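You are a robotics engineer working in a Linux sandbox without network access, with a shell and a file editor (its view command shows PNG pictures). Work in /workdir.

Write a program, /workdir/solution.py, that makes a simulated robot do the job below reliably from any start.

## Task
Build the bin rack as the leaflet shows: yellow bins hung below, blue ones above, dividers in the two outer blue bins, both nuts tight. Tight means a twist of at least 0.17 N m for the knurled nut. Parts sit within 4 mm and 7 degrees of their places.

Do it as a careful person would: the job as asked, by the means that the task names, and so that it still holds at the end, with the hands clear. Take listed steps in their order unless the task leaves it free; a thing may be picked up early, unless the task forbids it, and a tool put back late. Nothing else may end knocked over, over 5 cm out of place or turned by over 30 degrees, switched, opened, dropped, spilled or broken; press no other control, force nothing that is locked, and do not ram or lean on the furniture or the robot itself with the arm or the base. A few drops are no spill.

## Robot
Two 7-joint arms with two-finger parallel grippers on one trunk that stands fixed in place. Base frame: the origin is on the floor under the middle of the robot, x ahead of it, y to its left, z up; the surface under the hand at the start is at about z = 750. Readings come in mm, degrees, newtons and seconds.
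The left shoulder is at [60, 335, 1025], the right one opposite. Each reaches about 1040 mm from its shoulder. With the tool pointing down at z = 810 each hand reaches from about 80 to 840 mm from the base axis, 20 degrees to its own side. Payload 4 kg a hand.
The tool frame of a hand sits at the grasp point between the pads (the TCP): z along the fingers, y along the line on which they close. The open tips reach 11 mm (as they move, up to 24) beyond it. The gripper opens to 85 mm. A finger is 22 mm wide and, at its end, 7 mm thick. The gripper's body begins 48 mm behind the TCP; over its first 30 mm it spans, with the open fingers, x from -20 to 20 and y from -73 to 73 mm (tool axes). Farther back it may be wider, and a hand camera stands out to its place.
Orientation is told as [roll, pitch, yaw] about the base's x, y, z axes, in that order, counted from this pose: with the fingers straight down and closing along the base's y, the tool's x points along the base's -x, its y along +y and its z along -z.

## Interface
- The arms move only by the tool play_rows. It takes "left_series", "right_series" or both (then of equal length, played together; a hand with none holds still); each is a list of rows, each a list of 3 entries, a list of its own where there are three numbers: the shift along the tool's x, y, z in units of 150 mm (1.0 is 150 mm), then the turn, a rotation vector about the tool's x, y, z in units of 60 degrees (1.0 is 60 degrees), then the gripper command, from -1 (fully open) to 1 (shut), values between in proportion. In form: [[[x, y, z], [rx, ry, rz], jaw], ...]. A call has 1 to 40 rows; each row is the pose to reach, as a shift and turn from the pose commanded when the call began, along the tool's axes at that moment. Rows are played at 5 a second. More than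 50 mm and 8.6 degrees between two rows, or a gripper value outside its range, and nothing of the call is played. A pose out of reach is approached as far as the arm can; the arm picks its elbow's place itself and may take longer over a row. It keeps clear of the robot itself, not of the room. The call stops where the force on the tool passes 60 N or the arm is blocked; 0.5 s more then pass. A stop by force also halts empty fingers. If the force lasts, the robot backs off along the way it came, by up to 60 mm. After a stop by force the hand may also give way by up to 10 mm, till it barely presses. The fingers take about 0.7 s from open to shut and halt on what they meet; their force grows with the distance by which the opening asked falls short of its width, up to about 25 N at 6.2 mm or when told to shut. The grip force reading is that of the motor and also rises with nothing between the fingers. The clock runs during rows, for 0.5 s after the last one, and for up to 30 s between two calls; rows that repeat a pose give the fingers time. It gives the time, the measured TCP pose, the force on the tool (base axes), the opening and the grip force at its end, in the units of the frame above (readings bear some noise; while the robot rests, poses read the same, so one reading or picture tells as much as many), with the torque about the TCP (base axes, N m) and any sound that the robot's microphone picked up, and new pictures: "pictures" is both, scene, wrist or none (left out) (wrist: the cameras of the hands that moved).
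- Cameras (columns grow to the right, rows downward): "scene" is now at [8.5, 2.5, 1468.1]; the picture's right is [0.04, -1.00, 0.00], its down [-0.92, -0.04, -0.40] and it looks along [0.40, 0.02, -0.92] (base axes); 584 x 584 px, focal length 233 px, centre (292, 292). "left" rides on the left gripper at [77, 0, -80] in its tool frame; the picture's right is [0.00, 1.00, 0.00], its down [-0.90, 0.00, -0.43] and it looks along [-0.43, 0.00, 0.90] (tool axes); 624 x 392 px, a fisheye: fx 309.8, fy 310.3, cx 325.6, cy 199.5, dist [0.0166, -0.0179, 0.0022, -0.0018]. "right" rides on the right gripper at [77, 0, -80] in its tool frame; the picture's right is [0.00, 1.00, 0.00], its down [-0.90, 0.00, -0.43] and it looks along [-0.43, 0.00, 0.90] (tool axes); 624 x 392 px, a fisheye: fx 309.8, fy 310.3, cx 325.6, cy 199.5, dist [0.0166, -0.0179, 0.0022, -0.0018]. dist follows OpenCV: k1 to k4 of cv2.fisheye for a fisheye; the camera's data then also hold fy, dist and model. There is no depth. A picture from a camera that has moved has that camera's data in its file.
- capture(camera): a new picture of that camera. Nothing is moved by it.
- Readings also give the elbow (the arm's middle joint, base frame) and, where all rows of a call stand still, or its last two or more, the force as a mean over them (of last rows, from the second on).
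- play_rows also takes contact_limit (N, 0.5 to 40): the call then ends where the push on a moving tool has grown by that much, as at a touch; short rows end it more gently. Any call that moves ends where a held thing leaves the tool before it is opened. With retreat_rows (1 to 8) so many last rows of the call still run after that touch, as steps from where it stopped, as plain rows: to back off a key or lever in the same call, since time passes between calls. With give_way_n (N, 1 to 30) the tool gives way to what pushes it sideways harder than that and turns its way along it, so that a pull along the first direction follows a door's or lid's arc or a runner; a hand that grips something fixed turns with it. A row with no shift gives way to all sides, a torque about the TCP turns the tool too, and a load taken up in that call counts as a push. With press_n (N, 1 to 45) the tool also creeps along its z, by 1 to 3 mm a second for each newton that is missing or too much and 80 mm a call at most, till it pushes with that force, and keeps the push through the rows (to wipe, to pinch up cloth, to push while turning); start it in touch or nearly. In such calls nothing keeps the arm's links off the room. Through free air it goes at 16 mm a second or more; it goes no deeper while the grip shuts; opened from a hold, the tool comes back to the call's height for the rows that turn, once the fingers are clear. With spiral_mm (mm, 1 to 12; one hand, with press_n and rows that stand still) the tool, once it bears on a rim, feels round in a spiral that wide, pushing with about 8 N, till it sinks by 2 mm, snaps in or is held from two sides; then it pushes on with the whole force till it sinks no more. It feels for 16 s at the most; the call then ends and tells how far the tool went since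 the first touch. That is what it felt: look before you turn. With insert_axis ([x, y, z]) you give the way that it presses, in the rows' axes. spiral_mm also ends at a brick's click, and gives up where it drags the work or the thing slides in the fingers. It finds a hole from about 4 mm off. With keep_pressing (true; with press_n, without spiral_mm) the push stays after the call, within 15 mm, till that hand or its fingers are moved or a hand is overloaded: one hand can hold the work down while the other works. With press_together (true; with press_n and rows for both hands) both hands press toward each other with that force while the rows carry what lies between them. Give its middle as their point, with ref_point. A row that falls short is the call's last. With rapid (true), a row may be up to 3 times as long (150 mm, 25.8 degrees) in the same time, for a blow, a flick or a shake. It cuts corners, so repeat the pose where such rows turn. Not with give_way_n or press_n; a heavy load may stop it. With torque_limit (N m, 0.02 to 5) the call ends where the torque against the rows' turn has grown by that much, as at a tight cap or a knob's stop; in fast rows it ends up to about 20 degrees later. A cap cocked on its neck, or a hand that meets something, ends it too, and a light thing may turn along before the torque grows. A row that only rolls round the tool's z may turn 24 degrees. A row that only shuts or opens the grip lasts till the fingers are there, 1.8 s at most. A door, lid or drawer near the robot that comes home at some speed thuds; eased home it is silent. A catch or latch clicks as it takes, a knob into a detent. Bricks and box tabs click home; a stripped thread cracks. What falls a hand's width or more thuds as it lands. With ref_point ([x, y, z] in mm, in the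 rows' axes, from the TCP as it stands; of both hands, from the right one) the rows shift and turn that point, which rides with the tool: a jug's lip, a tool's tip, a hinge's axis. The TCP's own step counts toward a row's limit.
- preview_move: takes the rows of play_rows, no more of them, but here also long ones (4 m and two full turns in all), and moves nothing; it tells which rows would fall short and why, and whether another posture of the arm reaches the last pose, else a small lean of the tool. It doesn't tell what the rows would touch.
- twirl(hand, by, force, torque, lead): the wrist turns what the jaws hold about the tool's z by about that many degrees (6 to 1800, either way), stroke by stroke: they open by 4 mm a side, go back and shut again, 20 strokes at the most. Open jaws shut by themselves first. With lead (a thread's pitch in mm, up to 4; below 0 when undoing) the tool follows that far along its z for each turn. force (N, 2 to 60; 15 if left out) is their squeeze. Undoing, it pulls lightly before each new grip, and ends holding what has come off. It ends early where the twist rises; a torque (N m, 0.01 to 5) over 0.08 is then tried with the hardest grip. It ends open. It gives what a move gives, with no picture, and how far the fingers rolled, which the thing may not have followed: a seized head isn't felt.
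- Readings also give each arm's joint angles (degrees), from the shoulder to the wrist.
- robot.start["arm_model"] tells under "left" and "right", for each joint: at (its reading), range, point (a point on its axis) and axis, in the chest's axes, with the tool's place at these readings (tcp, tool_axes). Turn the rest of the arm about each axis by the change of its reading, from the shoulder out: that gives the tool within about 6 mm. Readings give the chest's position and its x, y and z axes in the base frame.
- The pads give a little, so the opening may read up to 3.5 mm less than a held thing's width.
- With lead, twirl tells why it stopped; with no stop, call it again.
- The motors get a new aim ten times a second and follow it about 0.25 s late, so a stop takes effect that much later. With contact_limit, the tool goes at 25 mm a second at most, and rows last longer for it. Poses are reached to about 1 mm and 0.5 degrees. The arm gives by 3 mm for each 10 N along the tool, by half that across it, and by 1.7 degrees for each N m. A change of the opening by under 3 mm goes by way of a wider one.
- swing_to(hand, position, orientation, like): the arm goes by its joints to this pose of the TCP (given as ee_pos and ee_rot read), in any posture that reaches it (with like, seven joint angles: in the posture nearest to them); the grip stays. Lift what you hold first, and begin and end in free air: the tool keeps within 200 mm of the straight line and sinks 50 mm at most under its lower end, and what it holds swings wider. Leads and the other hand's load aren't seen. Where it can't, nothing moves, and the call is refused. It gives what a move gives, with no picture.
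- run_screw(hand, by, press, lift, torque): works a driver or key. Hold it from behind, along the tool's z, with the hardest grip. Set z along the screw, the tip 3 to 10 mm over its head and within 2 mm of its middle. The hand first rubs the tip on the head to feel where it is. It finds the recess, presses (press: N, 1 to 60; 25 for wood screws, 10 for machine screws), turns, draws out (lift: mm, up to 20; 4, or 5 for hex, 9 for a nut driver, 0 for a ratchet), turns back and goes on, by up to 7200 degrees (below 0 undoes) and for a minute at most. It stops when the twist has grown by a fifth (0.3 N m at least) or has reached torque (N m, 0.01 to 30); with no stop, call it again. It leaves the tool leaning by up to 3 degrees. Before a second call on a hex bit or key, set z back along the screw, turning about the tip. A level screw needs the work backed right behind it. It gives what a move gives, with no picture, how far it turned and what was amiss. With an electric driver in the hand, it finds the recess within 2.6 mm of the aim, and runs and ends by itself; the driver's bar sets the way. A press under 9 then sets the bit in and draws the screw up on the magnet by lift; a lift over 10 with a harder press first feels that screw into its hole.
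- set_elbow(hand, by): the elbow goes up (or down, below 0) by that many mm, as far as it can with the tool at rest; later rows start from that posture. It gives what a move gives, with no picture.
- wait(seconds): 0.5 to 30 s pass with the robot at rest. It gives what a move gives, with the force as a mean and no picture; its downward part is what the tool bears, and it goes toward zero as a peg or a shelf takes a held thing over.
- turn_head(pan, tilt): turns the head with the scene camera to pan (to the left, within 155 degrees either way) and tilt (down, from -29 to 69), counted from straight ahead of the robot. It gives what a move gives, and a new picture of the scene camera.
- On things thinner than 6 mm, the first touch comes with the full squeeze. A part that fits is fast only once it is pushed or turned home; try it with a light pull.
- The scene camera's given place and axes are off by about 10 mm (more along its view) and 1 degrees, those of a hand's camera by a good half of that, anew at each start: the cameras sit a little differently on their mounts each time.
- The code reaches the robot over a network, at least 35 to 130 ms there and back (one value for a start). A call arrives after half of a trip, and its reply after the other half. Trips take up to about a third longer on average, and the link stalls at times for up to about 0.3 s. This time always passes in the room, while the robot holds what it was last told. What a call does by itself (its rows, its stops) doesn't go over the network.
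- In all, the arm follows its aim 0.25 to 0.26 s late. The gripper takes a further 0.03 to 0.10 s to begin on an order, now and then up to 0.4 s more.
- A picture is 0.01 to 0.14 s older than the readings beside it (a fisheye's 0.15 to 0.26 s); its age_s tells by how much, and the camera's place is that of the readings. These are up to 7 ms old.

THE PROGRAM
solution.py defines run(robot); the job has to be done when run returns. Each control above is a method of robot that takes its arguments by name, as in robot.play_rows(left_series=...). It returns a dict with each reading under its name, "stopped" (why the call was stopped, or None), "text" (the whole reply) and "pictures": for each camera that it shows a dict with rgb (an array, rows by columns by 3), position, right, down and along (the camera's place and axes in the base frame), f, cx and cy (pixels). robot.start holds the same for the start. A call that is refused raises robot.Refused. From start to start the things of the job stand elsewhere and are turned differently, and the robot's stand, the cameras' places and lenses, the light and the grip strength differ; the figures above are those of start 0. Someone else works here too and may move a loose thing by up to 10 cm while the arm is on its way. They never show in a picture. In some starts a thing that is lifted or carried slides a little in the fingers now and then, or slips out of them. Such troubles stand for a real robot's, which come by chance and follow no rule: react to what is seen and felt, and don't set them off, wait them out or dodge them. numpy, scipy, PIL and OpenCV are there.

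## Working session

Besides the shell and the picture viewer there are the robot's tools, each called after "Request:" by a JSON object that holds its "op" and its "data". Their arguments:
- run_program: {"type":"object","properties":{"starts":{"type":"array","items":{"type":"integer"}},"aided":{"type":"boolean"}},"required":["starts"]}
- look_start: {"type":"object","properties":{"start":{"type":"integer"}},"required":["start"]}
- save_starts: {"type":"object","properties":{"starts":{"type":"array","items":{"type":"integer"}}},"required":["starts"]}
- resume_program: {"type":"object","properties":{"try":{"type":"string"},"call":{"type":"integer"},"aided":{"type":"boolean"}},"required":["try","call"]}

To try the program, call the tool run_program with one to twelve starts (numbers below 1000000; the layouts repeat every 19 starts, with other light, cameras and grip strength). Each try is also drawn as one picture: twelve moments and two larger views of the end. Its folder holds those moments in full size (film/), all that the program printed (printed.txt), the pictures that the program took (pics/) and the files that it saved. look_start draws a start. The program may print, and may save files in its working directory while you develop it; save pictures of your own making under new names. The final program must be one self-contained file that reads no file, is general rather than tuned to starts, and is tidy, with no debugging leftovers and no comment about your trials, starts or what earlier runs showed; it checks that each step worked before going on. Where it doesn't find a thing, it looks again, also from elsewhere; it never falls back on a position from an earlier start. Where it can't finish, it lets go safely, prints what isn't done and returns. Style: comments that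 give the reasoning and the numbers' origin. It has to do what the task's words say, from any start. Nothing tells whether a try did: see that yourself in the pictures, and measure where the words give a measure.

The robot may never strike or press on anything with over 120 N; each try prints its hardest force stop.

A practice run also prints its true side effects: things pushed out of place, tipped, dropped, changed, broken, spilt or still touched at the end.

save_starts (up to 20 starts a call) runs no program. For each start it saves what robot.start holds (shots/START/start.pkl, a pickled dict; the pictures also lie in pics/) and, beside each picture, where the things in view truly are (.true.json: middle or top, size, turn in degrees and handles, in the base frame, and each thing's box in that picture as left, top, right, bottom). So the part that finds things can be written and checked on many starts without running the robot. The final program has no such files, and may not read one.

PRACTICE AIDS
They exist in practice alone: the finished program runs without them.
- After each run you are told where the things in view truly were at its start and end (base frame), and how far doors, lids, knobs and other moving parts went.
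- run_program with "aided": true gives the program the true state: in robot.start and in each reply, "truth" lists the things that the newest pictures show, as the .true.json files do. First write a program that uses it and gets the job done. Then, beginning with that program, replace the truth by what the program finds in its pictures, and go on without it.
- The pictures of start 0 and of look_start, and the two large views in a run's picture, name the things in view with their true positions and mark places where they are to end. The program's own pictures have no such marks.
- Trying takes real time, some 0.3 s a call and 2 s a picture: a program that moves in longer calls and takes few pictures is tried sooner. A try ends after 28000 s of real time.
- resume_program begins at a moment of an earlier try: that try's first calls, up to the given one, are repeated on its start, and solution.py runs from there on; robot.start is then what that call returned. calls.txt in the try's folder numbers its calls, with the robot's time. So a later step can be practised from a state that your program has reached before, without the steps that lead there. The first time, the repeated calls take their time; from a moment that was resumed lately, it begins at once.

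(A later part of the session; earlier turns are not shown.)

```bash
cd /workdir; cat src/p1_geom.py src/p2_cam.py src/p3a_shape.py src/p3b_parts.py
```

```text
import collections
import copy
import functools
import itertools

import cv2
import numpy as np
from scipy import ndimage
from scipy.optimize import least_squares, linear_sum_assignment
from scipy.spatial.transform import Rotation

# ----------------------------------------------------------------------------
# Poses: 4 x 4 matrices in the base frame, mm and degrees
# ----------------------------------------------------------------------------
TABLE_Z = 750.0
X, Y, Z = np.eye(3)
UP = Z


def pose(position=(0, 0, 0), rotation=None):
    T = np.eye(4)
    T[:3, 3] = position
    if rotation is not None:
        T[:3, :3] = rotation
    return T


def turn(x=0.0, y=0.0, z=0.0):
    """The rotation matrix of a rotation vector in degrees."""
    return cv2.Rodrigues(np.radians(np.array([x, y, z], float)))[0]


def turn_vector(R):
    return Rotation.from_matrix(R[:3, :3]).as_rotvec(degrees=True)


def inverse(T):
    return pose(-T[:3, :3].T @ T[:3, 3], T[:3, :3].T)


def apply(T, points):
    return np.asarray(points, float) @ T[:3, :3].T + T[:3, 3]


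def shifted(T, shift):
    return pose(shift) @ T


def backed(tool, distance):
    return tool @ pose(-distance * Z)


def nudged(T, step, centre):
    """T shifted by step[:3] and turned by step[3:] about a centre, all in base axes."""
    R = turn(*step[3:])
    return pose(centre + step[:3] + R @ (T[:3, 3] - centre), R @ T[:3, :3])


def unit(v):
    return v / np.maximum(np.linalg.norm(v, axis=-1, keepdims=True), 1e-9)


def heading(T):
    return np.degrees(np.arctan2(T[1, 0], T[0, 0]))


def lean(T):
    return np.degrees(np.arccos(np.clip(T[2, 2], -1, 1)))


def gap(A, B):
    """How far two poses are apart: (mm, degrees)."""
    return (np.linalg.norm(A[:3, 3] - B[:3, 3]),
            np.linalg.norm(turn_vector(A[:3, :3].T @ B[:3, :3])))


# ----------------------------------------------------------------------------
# Hand cameras
# ----------------------------------------------------------------------------
# The camera's nominal place on the tool, from the robot's description.
MOUNT = pose([76.9, 0.0, -79.9],
             np.array([[0.0, -0.9026, -0.4305], [1.0, 0.0, 0.0], [0.0, -0.4305, 0.9026]]))


class View:
    """A fisheye picture with the pose of the tool that carried the camera."""

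    def __init__(self, picture, opening, mount=MOUNT):
        axes = np.array([picture["right"], picture["down"], picture["along"]], float).T
        told = pose(picture["position"], Rotation.from_matrix(axes).as_matrix())
        self.tool = told @ inverse(MOUNT)
        self.rgb = np.ascontiguousarray(picture["rgb"][..., :3])
        self.focal = np.array([picture["f"], picture["fy"]], float)
        self.centre = np.array([picture["cx"], picture["cy"]], float)
        self.dist = np.array(picture["dist"], float)
        self.opening = opening
        self.image = cv2.GaussianBlur(self.rgb.astype(np.float32), (0, 0), 0.6)
        self.clear, self.colours = None, {}
        self.hand, self.bodies = None, []  # whose camera it is, and the other hand as it stood
        self.set_mount(mount)

    def set_mount(self, mount):
        self.camera = self.tool @ mount
        self.eye = self.camera[:3, 3]

    def _bend(self, angle):
        a2 = angle * angle
        k = self.dist
        return angle * (1 + a2 * (k[0] + a2 * (k[1] + a2 * (k[2] + a2 * k[3]))))

    def project(self, points):
        c = (points - self.eye) @ self.camera[:3, :3]
        radius = np.maximum(np.hypot(c[..., 0], c[..., 1]), 1e-9)
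        angle = np.arctan2(radius, c[..., 2])
        # The lens formula folds back beyond the picture's rim; keep such points outside.
        bent = np.where(angle < 1.25, self._bend(angle), 9.0)
        return c[..., :2] * (bent / radius)[..., None] * self.focal + self.centre

    def camera_rays(self, pixels):
        d = (np.asarray(pixels, float) - self.centre) / self.focal
        bent = np.maximum(np.linalg.norm(d, axis=-1), 1e-9)
        angle = bent.copy()
        for _ in range(6):
            angle += bent - self._bend(angle)
        return np.concatenate([d * (np.sin(angle) / bent)[..., None], np.cos(angle)[..., None]], -1)

    def rays(self, pixels):
        return self.camera_rays(pixels) @ self.camera[:3, :3].T

    def on_plane(self, pixels, z):
        d = self.rays(pixels)
        return self.eye + d * ((z - self.eye[2]) / np.minimum(d[..., 2], -1e-3))[..., None]

    def shows(self, pixels):
        """Which pixels lie well inside both the picture and the lens's image circle."""
        height, width = self.rgb.shape[:2]
        x, y = pixels[..., 0], pixels[..., 1]
        return ((x > 5) & (x < width - 6) & (y > 5) & (y < height - 6)
                & (np.hypot(x - self.centre[0], y - self.centre[1]) < 312))

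    def sample(self, pixels, image=None):
        return cv2.remap(self.image if image is None else image, pixels.astype(np.float32), None, cv2.INTER_LINEAR)

    def edges_near(self, points, tangents, reach):
        """The three strongest picture edges within reach pixels of each model point.

        Gives the points' pixels, the normals there, and the edges' offsets and contrasts.
        """
        pixels = self.project(points)
        along = unit(self.project(points + 0.5 * tangents) - pixels)
        across = np.c_[-along[:, 1], along[:, 0]]
        offsets = np.arange(-reach - 1, reach + 1.01, 0.5)
        line = pixels[:, None] + offsets[None, :, None] * across[:, None]
        profile = sum(cv2.remap(self.image, (line + a * along[:, None]).astype(np.float32), None, cv2.INTER_CUBIC)
                      for a in (-1.2, 0, 1.2)) / 3
        # Contrast counts relative to the brightness there, so that shade and exposure matter little.
        step = np.linalg.norm(profile[:, 2:] - profile[:, :-2], axis=2)
        step /= 0.5 * np.linalg.norm(profile, axis=2).mean(1, keepdims=True) + 40
        peaks = np.where((step[:, 1:-1] > step[:, 2:]) & (step[:, 1:-1] >= step[:, :-2]), step[:, 1:-1], 0)
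        best = np.argsort(-peaks, axis=1)[:, :3]
        a, b, c = (np.take_along_axis(step, best + k, 1) for k in (0, 1, 2))
        fine = np.clip(0.25 * (a - c) / np.minimum(a - 2 * b + c, -1e-6), -0.5, 0.5)
        return pixels, across, offsets[best + 2] + fine, np.take_along_axis(peaks, best, 1)


# ----------------------------------------------------------------------------
# Shapes: unions of convex prisms
# ----------------------------------------------------------------------------
class Prism:
    """A convex outline drawn out from lo to hi along one axis (0, 1, 2 = x, y, z).

    The outline lies in the other two axes, taken in their order.  The side
    edges of a round prism show only where they form its outline.
    """

    def __init__(self, outline, lo, hi, axis=2, round_=False):
        outline = np.array(outline, float)
        lo, hi = min(lo, hi), max(lo, hi)
        low, high = (np.insert(outline, axis, level, axis=1) for level in (lo, hi))
        self.corners = np.vstack([low, high])
        along = np.eye(3)[axis]
        sides = unit(np.cross(np.roll(low, -1, 0) - low, along))
        sides *= np.sign(((low - low.mean(0)) * sides).sum(1))[:, None]
        self.planes = np.vstack([np.c_[sides, -(sides * low).sum(1)],
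                                 np.r_[-along, lo], np.r_[along, -hi]])
        self.edges = []  # (start, end, normals of the two faces, smooth)
        for i, normal in enumerate(sides):
            j = (i + 1) % len(sides)
            self.edges += [(low[i], low[j], (normal, -along), False),
                           (high[i], high[j], (normal, along), False),
                           (low[j], high[j], (normal, sides[j]), round_)]


def box(x, y, z):
    return Prism([(x[0], y[0]), (x[1], y[0]), (x[1], y[1]), (x[0], y[1])], *z)


def oval(x, y, rx, ry, count=24):
    a = np.arange(count) * 2 * np.pi / count
    grow = 2 / (1 + np.cos(np.pi / count))  # the polygon straddles the true curve
    return np.c_[x + grow * rx * np.cos(a), y + grow * ry * np.sin(a)]


def cylinder(x, y, radius, z, count=24):
    return Prism(oval(x, y, radius, radius, count), *z, round_=True)


def rim(outline, z, facing):
    """The edges round the mouth of a hole in a level face."""
    points = np.c_[outline, np.full(len(outline), z)]
    normal = UP * facing
    return [(p, q, (normal, normal), False) for p, q in zip(points, np.roll(points, -1, 0))]


class Shape:
    """Solids with sample points along the edges that their union really has."""

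    def __init__(self, solids, rims=(), spacing=2.5):
        self.solids = solids
        self.planes = np.vstack([s.planes for s in solids])
        self.starts = np.cumsum([0] + [len(s.planes) for s in solids[:-1]])
        self.corners = np.vstack([s.corners for s in solids])
        self.low, self.high = self.corners.min(0), self.corners.max(0)
        self.middle = (self.low + self.high) / 2
        self.radius = np.linalg.norm(self.corners - self.middle, axis=1).max()
        # Points spread through the body, where its colour shows from any side.
        self.core = np.vstack([c.mean(0) + share * (c[::max(1, len(c) // 12)] - c.mean(0))
                               for c in (s.corners for s in solids) for share in (0.3, 0.7)])
        rows = []
        for p, q, normals, smooth in [e for s in solids for e in s.edges] + list(rims):
            length = np.linalg.norm(q - p)
            count = max(1, round(length / spacing))
            rows += [(p + (q - p) * (i + 0.5) / count, unit(q - p), normals, smooth, length / count)
                     for i in range(count)]
        points, tangents, normals, smooth, lengths = (np.array(c) for c in zip(*rows))
        # An edge of one solid is no edge of the union where another solid carries on
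        # one of its faces or covers it.
        a, b = normals[:, 0], normals[:, 1]
        is_rim = (a * b).sum(1) > 0.999
        on_a, on_b = np.cross(tangents, a), np.cross(tangents, b)
        on_a *= np.sign((on_a * b).sum(1))[:, None]
        on_b *= np.sign((on_b * a).sum(1))[:, None]
        buried = ((self.distance(points + 0.6 * on_a - 0.02 * a) < 0)
                  | (self.distance(points + 0.6 * on_b - 0.02 * b) < 0)
                  | (self.distance(points + 0.1 * (a + b)) < 0))
        self.keep = is_rim | ~buried
        self.points, self.tangents, self.normals, self.smooth, self.lengths = (
            c[self.keep] for c in (points, tangents, normals, smooth, lengths))

    def distance(self, points):
        """Signed distance to the nearest solid; beyond a corner it errs on the short side."""
        heights = points @ self.planes[:, :3].T + self.planes[:, 3]
        return np.maximum.reduceat(heights, self.starts, axis=1).min(1)

    def crosses(self, starts, ends, grow=0.0):
        """Which of the straight paths pass through the shape, grown by so many mm."""
        height = starts @ self.planes[:, :3].T + self.planes[:, 3] - grow
        rate = (ends - starts) @ self.planes[:, :3].T
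        t = -height / np.where(np.abs(rate) < 1e-9, 1e-9, rate)
        enter = np.maximum.reduceat(np.where(rate <= -1e-9, t, 0.0), self.starts, axis=1)
        leave = np.minimum.reduceat(np.where(rate > -1e-9, t, 1.0), self.starts, axis=1)
        return (np.maximum(enter, 0) < np.minimum(leave, 1)).any(1)

    def visible(self, eye):
        """Indices of the edge samples seen from eye, and which of them form the outline."""
        facing = np.einsum("nij,nj->ni", self.normals, eye - self.points) > 0
        contour = facing[:, 0] != facing[:, 1]
        index = np.flatnonzero(contour | (facing.all(1) & ~self.smooth))
        points = self.points[index]
        index = index[~self.crosses(points, eye + 0 * points, -0.1)]
        points = self.points[index] + 0.3 * unit(self.normals[index].sum(1))
        return index, contour[index] & ~self.crosses(points, 2 * points - eye, -0.1)


# ----------------------------------------------------------------------------
# The kit's parts and the gripper, as measured in hand-camera pictures (mm)
# ----------------------------------------------------------------------------
POST_X, POST_TOP, COLLAR_TOP = 150.0, 160.0, 20.0
BLOCK_HEIGHT, SLEEVE_HEIGHT, SIGN_BLOCK_HEIGHT, NUT_HEIGHT = 36.0, 36.0, 17.5, 20.0
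NOTCHES = (-102.0, -34.0, 34.0, 102.0)
BIN_WALL, HOOK_Y, HOOK_Z, SLOT_Y = 2.6, 36.1, 37.4, -1.8  # the middle and ceiling of the hook's gap


def make_bin():
    """Origin under its middle, +y toward the hook."""
    side = [(-32, 0), (33.7, 0), (33.7, 39.4), (-20.6, 39.4), (-40.7, 21), (-40.7, 10.3)]
    inner = (BIN_WALL - 26.9, 26.9 - BIN_WALL)
    solids = [Prism(side, s * 26.9, s * inner[1], 0) for s in (-1, 1)]
    solids += [box(inner, (31.1, 33.7), (0, 39.4)), box(inner, (-32, 31.1), (0, BIN_WALL)),
               box(inner, (-40.7, -38.1), (10.3, 21)),
               Prism([(-32, 0), (-32, BIN_WALL), (-38.1, 10.3), (-40.7, 10.3)], *inner, 0),
               box((-20, 20), (33.7, 40.7), (37, 39.4)), box((-20, 20), (38.3, 40.7), (26.4, 37))]
    solids += [box((s * inner[1], s * 21.3), (SLOT_Y + 2 * t, SLOT_Y + 5.6 * t), (BIN_WALL, 35.2))
               for s in (-1, 1) for t in (-1, 1)]  # the ribs that form the divider's slots
    return Shape(solids)


def make_crosspiece(height, between):
    """Two end blocks with holes for the posts, and what joins them; x runs along it."""
    blocks = [box((s * 139.1, s * 160.9), (-8.9, 8.9), (0, height)) for s in (-1, 1)]
    rims = [edge for s in (-1, 1) for z, facing in ((height, 1), (0, -1))
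            for edge in rim(oval(s * POST_X, 0, 5.4, 4.5, 12), z, facing)]
    return Shape(blocks + between, rims)


def make_rail():
    teeth = [Prism([(x - 12.8, 35.6), (x + 12.8, 35.6), (x + 10, 41.6), (x - 10, 41.6)], -1.6, 1.6, 1)
             for x in (-68, 0, 68)]
    teeth += [Prism([(s * 123.2, 35.6), (s * 138.7, 35.6), (s * 136, 41.6), (s * 126, 41.6)], -1.6, 1.6, 1)
              for s in (-1, 1)]
    return make_crosspiece(35.6, teeth + [box((-139.1, 139.1), (-1.6, 1.6), (0, 35.6))])


def make_turned(steps, bore):
    """A round part from (radius, bottom, top) steps, with a hole through it."""
    hole = oval(0, 0, bore, bore, 12)
    return Shape([cylinder(0, 0, radius, z) for radius, *z in steps],
                 rim(hole, steps[-1][2], 1) + rim(hole, 0, -1))


def divider_solids(y):
    return [box((-23.2, 23.2), (y - 1.4, y + 1.4), (0, 34)), box((-10.9, 10.9), (y - 1.4, y + 1.4), (34, 47.3))]


HOLDER_SLOTS = (-22.5, 22.5)
HOLDER_BLOCK = box((-31, 31), (-36.5, 36.5), (0, 9.5))
SHAPES = {
    # The foot's origin lies between the posts; the bins hang over its plate, on the -y side.
    "foot": Shape([box((-165, 165), (-105, 25), (0, 6))]
                  + [cylinder(s * POST_X, 0, radius, z, 16) for s in (-1, 1)
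                     for radius, z in ((8.6, (6, COLLAR_TOP)), (3.9, (COLLAR_TOP, POST_TOP - 2)))]),
    "bin": make_bin(),
    "rail": make_rail(),
    "sign": make_crosspiece(17.2, [box((-139.1, 139.1), (-4.8, 4.8), (9.3, 17.2)),
                                   box((-99.7, 99.7), (-1.7, 1.7), (17.2, 51.3))]),
    "sleeve": make_turned([(9.8, 0, 35.7)], 4.9),
    "nut": make_turned([(7.9, 0, 9.7), (12, 9.7, NUT_HEIGHT)], 4.0),
    "divider": Shape(divider_solids(0)),
    "holder": Shape([HOLDER_BLOCK]),
    # Alone, a white divider hardly shows from afar; the pair in its wooden holder does.
    "full holder": Shape([solid for y in HOLDER_SLOTS for solid in divider_solids(y)] + [HOLDER_BLOCK]),
}
COLOURS = {"foot": "grey", "rail": "grey", "sign": "dark", "sleeve": "black", "nut": "red",
           "divider": "grey", "holder": "pale", "full holder": "pale"}


def tip_depth(opening):
    """How far the fingertips reach beyond the TCP: they swing on links 57.15 mm long."""
    return 11 + np.sqrt(57.15 ** 2 - (opening / 2 - 5.5) ** 2) - np.sqrt(57.15 ** 2 - 37.05 ** 2)


@functools.lru_cache(None)
def pad_shape(opening):
    """The finger ends as the camera sees them; their near edge is bevelled."""
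    y, tip = opening / 2, tip_depth(opening) + 0.3
    return Shape([box((-10.8, 10.0), (s * y, s * (y + 7)), (tip - 37.5, tip)) for s in (-1, 1)], spacing=1.5)


@functools.lru_cache(None)
def gripper_shape(opening, with_camera=True, filled=False):
    """The hand at an opening in whole mm, a little larger than it is; filled, nothing may pass between its fingers."""
    y, tip = opening / 2, tip_depth(opening)
    solids = [box((-20, 20), (-38, 38), (-100, -48))]
    for s in (-1, 1):
        solids += [box((-11, 11), (s * y, s * (y + 7)), (tip - 38, tip)),
                   Prism([(s * (y + 7), tip - 5), (s * (y + 11), tip - 7), (s * (y + 14), tip - 20),
                          (s * (y + 14), tip - 44), (s * (y + 7), tip - 44)], -9, 9, 0),
                   Prism([(s * y, tip - 39), (s * (y + 33), tip - 42), (s * max(y + 33, 60), -100), (s * 5, -100)],
                         -19, 19, 0)]
    if filled:
        solids.append(box((-11, 11), (-y - 7, y + 7), (-48, tip_depth(0))))
    if with_camera:
        solids += [cylinder(0, 0, 45, (-310, -100), 8), box((-55, -20), (-16, 16), (-122, -82)),
                   box((64, 99), (-14, 14), (-118, -80)), box((20, 72), (-47, 47), (-168, -112))]
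    return Shape(solids, spacing=6)


class Part:
    def __init__(self, kind, T, colour=None, shape=None):
        self.kind, self.pose, self.colour = kind, T, colour or COLOURS.get(kind)
        self.shape = shape or SHAPES[kind]
        self.placed = False

    @property
    def middle(self):
        return apply(self.pose, self.shape.middle)

    def __str__(self):
        return f"{self.colour} bin" if self.kind == "bin" else self.kind
```

```bash
cd /workdir; cat src/p4_arm.py src/p5_hand.py src/p85_seat.py
```

```text
# ----------------------------------------------------------------------------
# Arms: a model of their reach
# ----------------------------------------------------------------------------
# Lengths between the joints that robot.start["arm_model"] lists.
UPPER_ARM, FOREARM, WRIST_TO_TCP = 420.8, 314.4, 309.5
SIDE = {"left": 1.0, "right": -1.0}
DOWN = np.diag([-1.0, 1.0, -1.0])  # the tool's axes at roll, pitch, yaw = 0


def tool_axes(yaw, pitch=0.0, roll=0.0):
    return turn(z=yaw) @ turn(y=pitch) @ turn(x=roll) @ DOWN


def shoulder(hand):
    return np.array([60.0, SIDE[hand] * 335.0, 1025.0])


def arm_points(hand, tools, swivel=10.0):
    """Shoulder, elbow and wrist for a stack of tool poses, the elbow raised and swung out by swivel."""
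    root, wrist = shoulder(hand), tools[:, :3, 3] - WRIST_TO_TCP * tools[:, :3, 2]
    length = np.linalg.norm(wrist - root, axis=1, keepdims=True)
    ahead = (wrist - root) / length
    above = unit(UP - ahead * ahead[:, 2:])
    out = np.cos(np.radians(swivel)) * above + SIDE[hand] * np.sin(np.radians(swivel)) * np.cross(above, ahead)
    cosine = np.clip((UPPER_ARM ** 2 + length ** 2 - FOREARM ** 2) / (2 * UPPER_ARM * length), -1, 1 - 1e-9)
    return root, root + UPPER_ARM * (ahead * cosine + out * np.sqrt(1 - cosine ** 2)), wrist


def arms_apart(hand, tools, other, other_tool, other_elbow=None):
    """For each pose, how near the middle lines of the two arms come, from the elbows to the grippers."""
    def spine(name, poses, known_elbow=None):
        _, elbow, wrist = arm_points(name, poses)
        elbow = elbow if known_elbow is None else known_elbow[None]
        s = np.linspace(0, 1, 7)[None, :, None]
        flange = poses[:, :3, 3] - 100 * poses[:, :3, 2]
        return np.concatenate([a[:, None] + s * (b - a)[:, None] for a, b in ((elbow, wrist), (wrist, flange))], 1)

    apart = spine(hand, tools)[:, :, None] - spine(other, other_tool[None], other_elbow)[0]
    return np.linalg.norm(apart, axis=3).min((1, 2))


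def joint_angles(hand, tools):
    """Joint angles for a stack of tool poses, and how many mm of stretch the arm has left."""
    def about(axis, angles):
        return Rotation.from_euler(axis, angles[:, None]).as_matrix()

    side = SIDE[hand]
    root, elbow, wrist = arm_points(hand, tools)
    upper = (elbow - root) / UPPER_ARM
    q1, q2 = np.arctan2(upper[:, 1], upper[:, 0]), np.arccos(np.clip(upper[:, 2], -1, 1))
    R = about("z", q1) @ about("y", q2)
    fore = np.einsum("nji,nj->ni", R, unit(wrist - elbow))
    q3, q4 = np.arctan2(fore[:, 1], fore[:, 0]), np.arccos(np.clip(fore[:, 2], -1, 1))
    W = (R @ about("z", q3) @ about("y", q4)).transpose(0, 2, 1) @ tools[:, :3, :3]
    q5, q6 = np.arctan2(W[:, 1, 2], W[:, 0, 2]), np.arccos(np.clip(W[:, 2, 2], -1, 1))
    q7 = np.arctan2(-W[:, 2, 1], W[:, 2, 0])
    angles = np.degrees(np.stack([-side * q1, q2, side * q3, q4, side * q5, q6, side * q7], 1))
    return angles, UPPER_ARM + FOREARM - np.linalg.norm(wrist - root, axis=1)


def reach_margin(hand, tools):
    """Degrees that the tightest joint has to spare at each pose (ranges from arm_model).

    The wrist is kept bent and off its side, since rows cannot follow through its singular pose.
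    """
    q, stretch = joint_angles(hand, tools)
    return np.min([np.minimum(q[:, 3] - 2, 2.0 * stretch), 145 - q[:, 3], 126 - q[:, 1],
                   150 - np.abs(q[:, 4]), q[:, 5] - 8, 117 - q[:, 5], 175 - np.abs(q[:, 6])], axis=0)


def blend(A, B, shares, long_way=False):
    """Poses between A and B: the tool's axis swings the short way and it rolls either way."""
    def split(R):
        axis = np.cross(-UP, R[:, 2])
        swing = unit(axis) * np.arctan2(np.linalg.norm(axis), -R[2, 2])
        rest = cv2.Rodrigues(-swing)[0] @ R @ DOWN
        return swing, np.arctan2(rest[1, 0], rest[0, 0])

    (swing_a, roll_a), (swing_b, roll_b) = split(A[:3, :3]), split(B[:3, :3])
    roll = (roll_b - roll_a + np.pi) % (2 * np.pi) - np.pi
    if long_way:
        roll -= np.copysign(2 * np.pi, roll)
    s = np.asarray(shares, float)[:, None]
    poses = np.tile(np.eye(4), (len(s), 1, 1))
    poses[:, :3, :3] = (Rotation.from_rotvec(swing_a + s * (swing_b - swing_a))
                        * Rotation.from_rotvec((roll_a + s * roll) * UP)).as_matrix() @ DOWN
    poses[:, :3, 3] = A[:3, 3] + s * (B[:3, 3] - A[:3, 3])
    return poses


def sweep(hand, A, B, count=24):
    """Poses from A to B, rolling the way on which the last joint does not pass its stop."""
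    shares = np.linspace(0, 1, count + 1)
    poses = blend(A, B, shares)
    if np.abs(np.diff(joint_angles(hand, poses)[0][:, 6])).max() > 180:
        poses = blend(A, B, shares, long_way=True)
    return poses


# ----------------------------------------------------------------------------
# Hands: playing rows and taking pictures
# ----------------------------------------------------------------------------
# The arm lands on steps of 1 mm and 0.5 degrees; this is the variance of such rounding.
ROUNDING = np.diag([1.0] * 3 + [0.25] * 3) / 12


class Setback(Exception):
    """A step did not go as planned; the job looks again and tries anew."""

    def __init__(self, reason, part=None):
        super().__init__(reason)
        self.part = part  # the part whose place is no longer known


def eased(count):
    """Shares of a way, for count rows that set off and arrive gently (top speed 1.5 times the mean)."""
    s = np.arange(1, count + 1) / count
    return s * s * (3 - 2 * s)


def line(start, goal, step):
    """Evenly spaced poses up to goal, at most step mm and step / 2 degrees apart."""
    distance, angle = gap(start, goal)
    count = int(np.ceil(max(distance, 2 * angle, 1e-3) / step))
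    return blend(start, goal, np.arange(1, count + 1) / count)


class Hand:
    def __init__(self, rig, name):
        self.rig, self.name = rig, name
        self.mount = MOUNT
        self.offsets = []  # between the tool as the pictures tell it and as the readings do
        self.order = self.opening  # the opening last asked for
        self.load = self.grip = self.grasp = None  # the part held, its pose in the tool's frame, and how
        self.tries = 0  # how often the load was brought to its place anew
        self.lose_aim()

    def read(self, key):
        return np.array(self.rig.reading[f"{self.name}_{key}"], float)

    @property
    def opening(self):
        return float(self.read("gripper_width"))

    @property
    def wrench(self):
        """Force and torque on the tool; the force as a mean, where the last call ended at rest."""
        mean = f"{self.name}_mean force" in self.rig.reading
        return np.r_[self.read("mean force" if mean else "force"), self.read("moment")]

    def told_pose(self):
        roll, pitch, yaw = self.read("ee_rot")
        return pose(self.read("ee_pos"), tool_axes(yaw, pitch, roll))

    @property
    def tool(self):
        """The tool's pose, in the same frame as everything that its camera measures."""
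        told, offset = self.told_pose(), np.mean(self.offsets[-20:] or [np.zeros(6)], axis=0)
        return pose(told[:3, 3] + offset[:3], turn(*offset[3:]) @ told[:3, :3])

    @property
    def body(self):
        return Part("hand", self.tool, shape=gripper_shape(round(max(self.opening, self.order))))

    def apart(self, tools, other_tool=None):
        """How near this arm comes to the other one at each pose."""
        other = self.rig.other(self)
        other_tool = other.tool if other_tool is None else other_tool
        return arms_apart(self.name, tools, other.name, other_tool, other.read("elbow"))

    @property
    def astray(self):
        """The robot picks the elbow's place; over many rows it wanders, even across the shoulder's top."""
        angles, elbow = self.read("joint angles"), arm_points(self.name, self.tool[None])[1][0]
        return min(angles[1], angles[5]) < 0 or np.linalg.norm(self.read("elbow") - elbow) > 130

    def raise_elbow(self):
        low = arm_points(self.name, self.tool[None])[1][0, 2] - self.read("elbow")[2]
        if low > 20:
            self.rig.call("set_elbow", hand=self.name, by=float(low))

    def can_follow(self, path):
        """The robot's own word on whether the arm gets through these poses."""
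        chosen = np.array(path)[np.linspace(0, len(path) - 1, min(len(path), 40)).round().astype(int)]
        reply = self.rig.call("preview_move", **{f"{self.name}_series": self.rows(chosen)})
        return f"{self.name} hand would fall short" not in reply

    def view(self):
        """The picture that came with the last reading."""
        view = View(self.rig.reading["pictures"][self.name], self.opening, self.mount)
        view.hand, view.bodies = self, [self.rig.other(self).body]
        told = self.told_pose()
        self.offsets.append(np.r_[view.tool[:3, 3] - told[:3, 3], turn_vector(view.tool[:3, :3] @ told[:3, :3].T)])
        return view

    # Rows count from the commanded pose, which no reading gives.  So it is carried along
    # as the aim, with its covariance, and each reading in free air corrects it a little.
    def lose_aim(self):
        self.aim, self.doubt = self.tool, 12 * ROUNDING

    def follow(self, path, touched):
        """Moves the aim to the path's end, or after a touch to where on it the tool stands."""
        aim, unsure = path[-1], np.zeros(6)
        if touched:
            legs = zip([self.aim, *path], path)
            places = [(T, b[:3, 3] - a[:3, 3]) for a, b in legs for T in blend(a, b, np.linspace(0, 1, 9))]
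            tool = self.tool
            aim, step = min(places, key=lambda place: np.hypot(*gap(place[0], tool)))
            unsure[:3] = 2 * unit(step)
        lever = np.eye(6)
        lever[:3, 3:] = np.radians(np.cross(np.eye(3), aim[:3, 3] - self.aim[:3, 3])).T
        self.aim, self.doubt = aim, lever @ self.doubt @ lever.T + 0.1 * ROUNDING + np.outer(unsure, unsure)
        if np.linalg.norm(self.read("force")) < 2.5 and np.linalg.norm(self.read("moment")) < 0.15:
            tool = self.tool
            miss = np.r_[tool[:3, 3] - aim[:3, 3], turn_vector(tool[:3, :3] @ aim[:3, :3].T)]
            if np.abs(miss).max() > 4:
                self.lose_aim()
                return
            gain = self.doubt @ np.linalg.inv(self.doubt + 1.5 * ROUNDING)
            self.aim, self.doubt = nudged(aim, gain @ miss, aim[:3, 3]), self.doubt - gain @ self.doubt

    def rows(self, poses):
        jaw, rows, last = float(np.clip(1 - self.order / 42.5, -1, 1)), [], np.zeros(3)
        for step in inverse(self.aim) @ poses:
            short = turn_vector(step)  # beyond half a turn, the vector has to go on growing
            last = min(short, short - 360 * unit(short), key=lambda vector: np.linalg.norm(vector - last))
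            rows.append([(step[:3, 3] / 150).tolist(), (last / 60).tolist(), jaw])
        return rows

    def way(self, start, goal, speed=40.0):
        """Row poses from start to goal, at most speed mm and speed / 5 degrees apart."""
        coarse = sweep(self.name, start, goal)
        distance, angle = np.sum([gap(a, b) for a, b in zip(coarse, coarse[1:])], axis=0)
        long_way = gap(coarse[12], blend(start, goal, [0.5])[0])[1] > 1
        count = int(np.ceil(1.5 * max(distance, 5 * angle, 1e-3) / speed))
        return blend(start, goal, eased(count), long_way)

    def play(self, path, **options):
        return self.rig.play({self: path}, **options)

    def set_opening(self, opening, **options):
        self.order = opening
        return self.play([self.aim], **options)

    @property
    def holds(self):
        """The pads give, so a held part reads up to 3.5 mm thin; empty fingers shut to nothing."""
        return self.opening > max(self.grasp.width - 5, 1.2)

    def look(self):
        """A new picture; two rows of rest, since a picture is a quarter second older than its pose."""
        self.play([self.aim], rest=1, picture=True)
        return self.view()


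class Rig:
    """The robot with its newest reading."""

    def __init__(self, robot):
        self.robot, self.reading = robot, robot.start
        self.left, self.right = Hand(self, "left"), Hand(self, "right")
        self.hands = (self.left, self.right)

    def other(self, hand):
        return self.left if hand is self.right else self.right

    def call(self, control, **arguments):
        try:
            reply = getattr(self.robot, control)(**arguments)
        except self.robot.Refused as refusal:
            raise Setback(f"{control} was refused: {refusal}") from None
        if "time_s" in reply:
            self.reading = {key: value for key, value in self.reading.items() if "mean" not in key} | dict(reply)
        return reply

    def play(self, paths, rest=0, picture=False, **options):
        """Leads each hand through its poses; gives the reason if a call ended early."""
        count = max(len(path) for path in paths.values()) + rest
        paths = {hand: np.array(path)[np.minimum(np.arange(count), len(path) - 1)] for hand, path in paths.items()}
        done, stop = 0, None
        while done < count and not stop:
            # A call takes 40 rows, and a rotation vector is unambiguous below half a turn.
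            end = min(done + 40, count)
            for hand, path in paths.items():
                end = min([end] + [i for i in range(done + 1, end) if gap(hand.aim, path[i])[1] > 165])
            series = {f"{hand.name}_series": hand.rows(path[done:end]) for hand, path in paths.items()}
            if picture and end == count:
                options["pictures"] = "wrist"
            reply = self.call("play_rows", **series, **options)
            stop = reply["stopped"] or ("out of reach" if "out of reach" in reply["text"] else None)
            touched = bool(stop) and "as was asked" in reply["text"]
            for hand, path in paths.items():
                if (stop and not touched) or "press_n" in options or "give_way_n" in options:
                    hand.lose_aim()
                else:
                    hand.follow(path[done:end], touched)
                if hand.load:
                    hand.load.pose = hand.tool @ hand.grip
                    if "left the tool" in (stop or "") or not hand.holds:
                        part, hand.load = hand.load, None
                        raise Setback(f"the {part} slipped out of the fingers", part)
            done = end
        return stop


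# ----------------------------------------------------------------------------
# Feeling a held part down into its seat
# ----------------------------------------------------------------------------
LONG = ("rail", "sign")


def search_path(round_):
    """Sideways offsets about a mm apart: a spiral, or for a slot first to and fro across it."""
    turns = np.linspace(0, 3.5, 300)
    path = 1.3 * turns[:, None] * np.c_[np.cos(2 * np.pi * turns), np.sin(2 * np.pi * turns)]
    if not round_:
        across = np.interp(np.linspace(0, 4, 200), range(5), [0, 2, -3, 4, 0])
        path = np.vstack([np.c_[0 * across, across], path[70:] * [0.8, 1]])
    run = np.r_[0, np.cumsum(np.linalg.norm(np.diff(path, axis=0), axis=1))]
    return path[np.searchsorted(run, np.arange(1.0, run[-1], 1.0))]


class Seating:
    """The clearances are finer than the arm's steps, so the part goes down in short legs.

    After each the steady load is read (a call's own contact stop also trips on harmless clicks).
    Heights count from the seat; the shift is x, y and yaw in the seat's frame.
    """

    def __init__(self, hand, seat, observe, note):
        self.hand, self.seat, self.observe, self.note = hand, seat, observe, note
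        self.kind = hand.load.kind
        self.shift, self.idle = np.zeros(3), np.zeros(6)

    @property
    def height(self):
        return (self.hand.aim @ self.hand.grip)[2, 3] - self.seat[2, 3]

    def move(self, height, step, **options):
        x, y, yaw = self.shift
        goal = self.seat @ pose([x, y, height], turn(z=yaw)) @ inverse(self.hand.grip)
        stop = self.hand.play(line(self.hand.aim, goal, step), rest=3, **options)
        if stop and "as was asked" not in stop:
            raise Setback(stop)
        self.note("leg", height, self.shift, stop, np.round(self.load()[:3], 1), self.load()[3:], np.round(self.bearing(), 1))

    def weigh(self):
        """Notes the load in free air, which all later readings are counted from."""
        readings = []
        for _ in range(3):  # one reading of the torque scatters by 0.025 N m
            self.hand.rig.call("wait", seconds=0.5)
            readings.append(self.hand.wrench)
        self.idle = np.mean(readings, axis=0)

    def load(self):
        """Force (N) and torque (N m) on the part, about its origin, in the seat's axes."""
        force, moment = (self.hand.wrench - self.idle).reshape(2, 3)
        moment = moment + np.cross(self.hand.tool[:3, 3] - self.hand.load.pose[:3, 3], force) / 1000
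        return np.r_[force @ self.seat[:3, :3], moment @ self.seat[:3, :3]]

    def bearing(self):
        """How hard each end is held up, as a share of the least push that counts.

        A long part turns between the pads at 0.17 N m, so one end never bears much over 1 N.
        """
        load = self.load()
        if self.kind in LONG:
            return (load[2] / 2 + np.array([1, -1]) * load[4] * 500 / POST_X) / 0.7
        return np.full(2, load[2] / 2.2)

    def give_way(self):
        """Follows a sideways push; hand and grip together yield about 0.3 mm a newton."""
        load = self.load()
        step = np.r_[0.3 * load[:2] * (np.abs(load[:2]) > 1.2), 0.0]
        if self.kind in LONG and abs(load[5]) > 0.06:
            step[2] = 2.5 * load[5]
        self.shift += np.clip(step, [-1, -1, -0.4], [1, 1, 0.4])
        return step.any()

    def search(self, end):
        """Slides the end that is held up about, still pressing, till it sinks."""
        centre, height = self.shift.copy(), self.height
        for x, y in search_path(self.kind in ROUND):
            if self.kind in LONG:  # turn about the other end, which may be on its post already
                self.shift = centre + [x, y / 2, (2 * end - 1) * np.degrees(y / 2 / POST_X)]
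            else:
                self.shift = centre + [x, y, 0]
            self.move(height, 0.6)
            if self.bearing()[end] < 0.7:
                return
            if np.linalg.norm(self.load()[:2]) > 7:  # held from the side: in, but wedged
                self.give_way()
                return
        raise Setback(f"the {self.hand.load} does not go in")

    def feel(self, bottom):
        """Down to a height, past whatever the part catches on."""
        for _ in range(60):
            if self.bearing().max() > 1:
                if self.give_way():
                    self.move(self.height, 0.6)
                if self.bearing().max() > 1:
                    self.search(int(np.argmax(self.bearing())))
                    self.observe()
            if self.height < bottom + 0.5:
                return
            self.give_way()
            self.move(max(self.height - 1.5, bottom), 0.8)
        raise Setback(f"the {self.hand.load} keeps catching")

    def slide(self, bottom):
        """Down along the posts or slots, where only friction and wedging can hold it up."""
        for _ in range(30):
            if self.height < bottom + 0.5:
                return
            if self.load()[2] > 5 or (self.kind in LONG and abs(self.load()[4]) > 0.1):
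                self.give_way()
                self.move(self.height + 2, 1)
                self.observe()
            self.give_way()
            self.move(max(self.height - 15, bottom), 4, contact_limit=10)
        raise Setback(f"the {self.hand.load} is wedged")

    def land(self):
        """The last few mm, till the seat bears the part."""
        while self.load()[2] < 2.5:
            if self.height < -7:
                raise Setback(f"nothing bears the {self.hand.load}")
            self.give_way()
            self.move(self.height - 1.2, 0.8)
```

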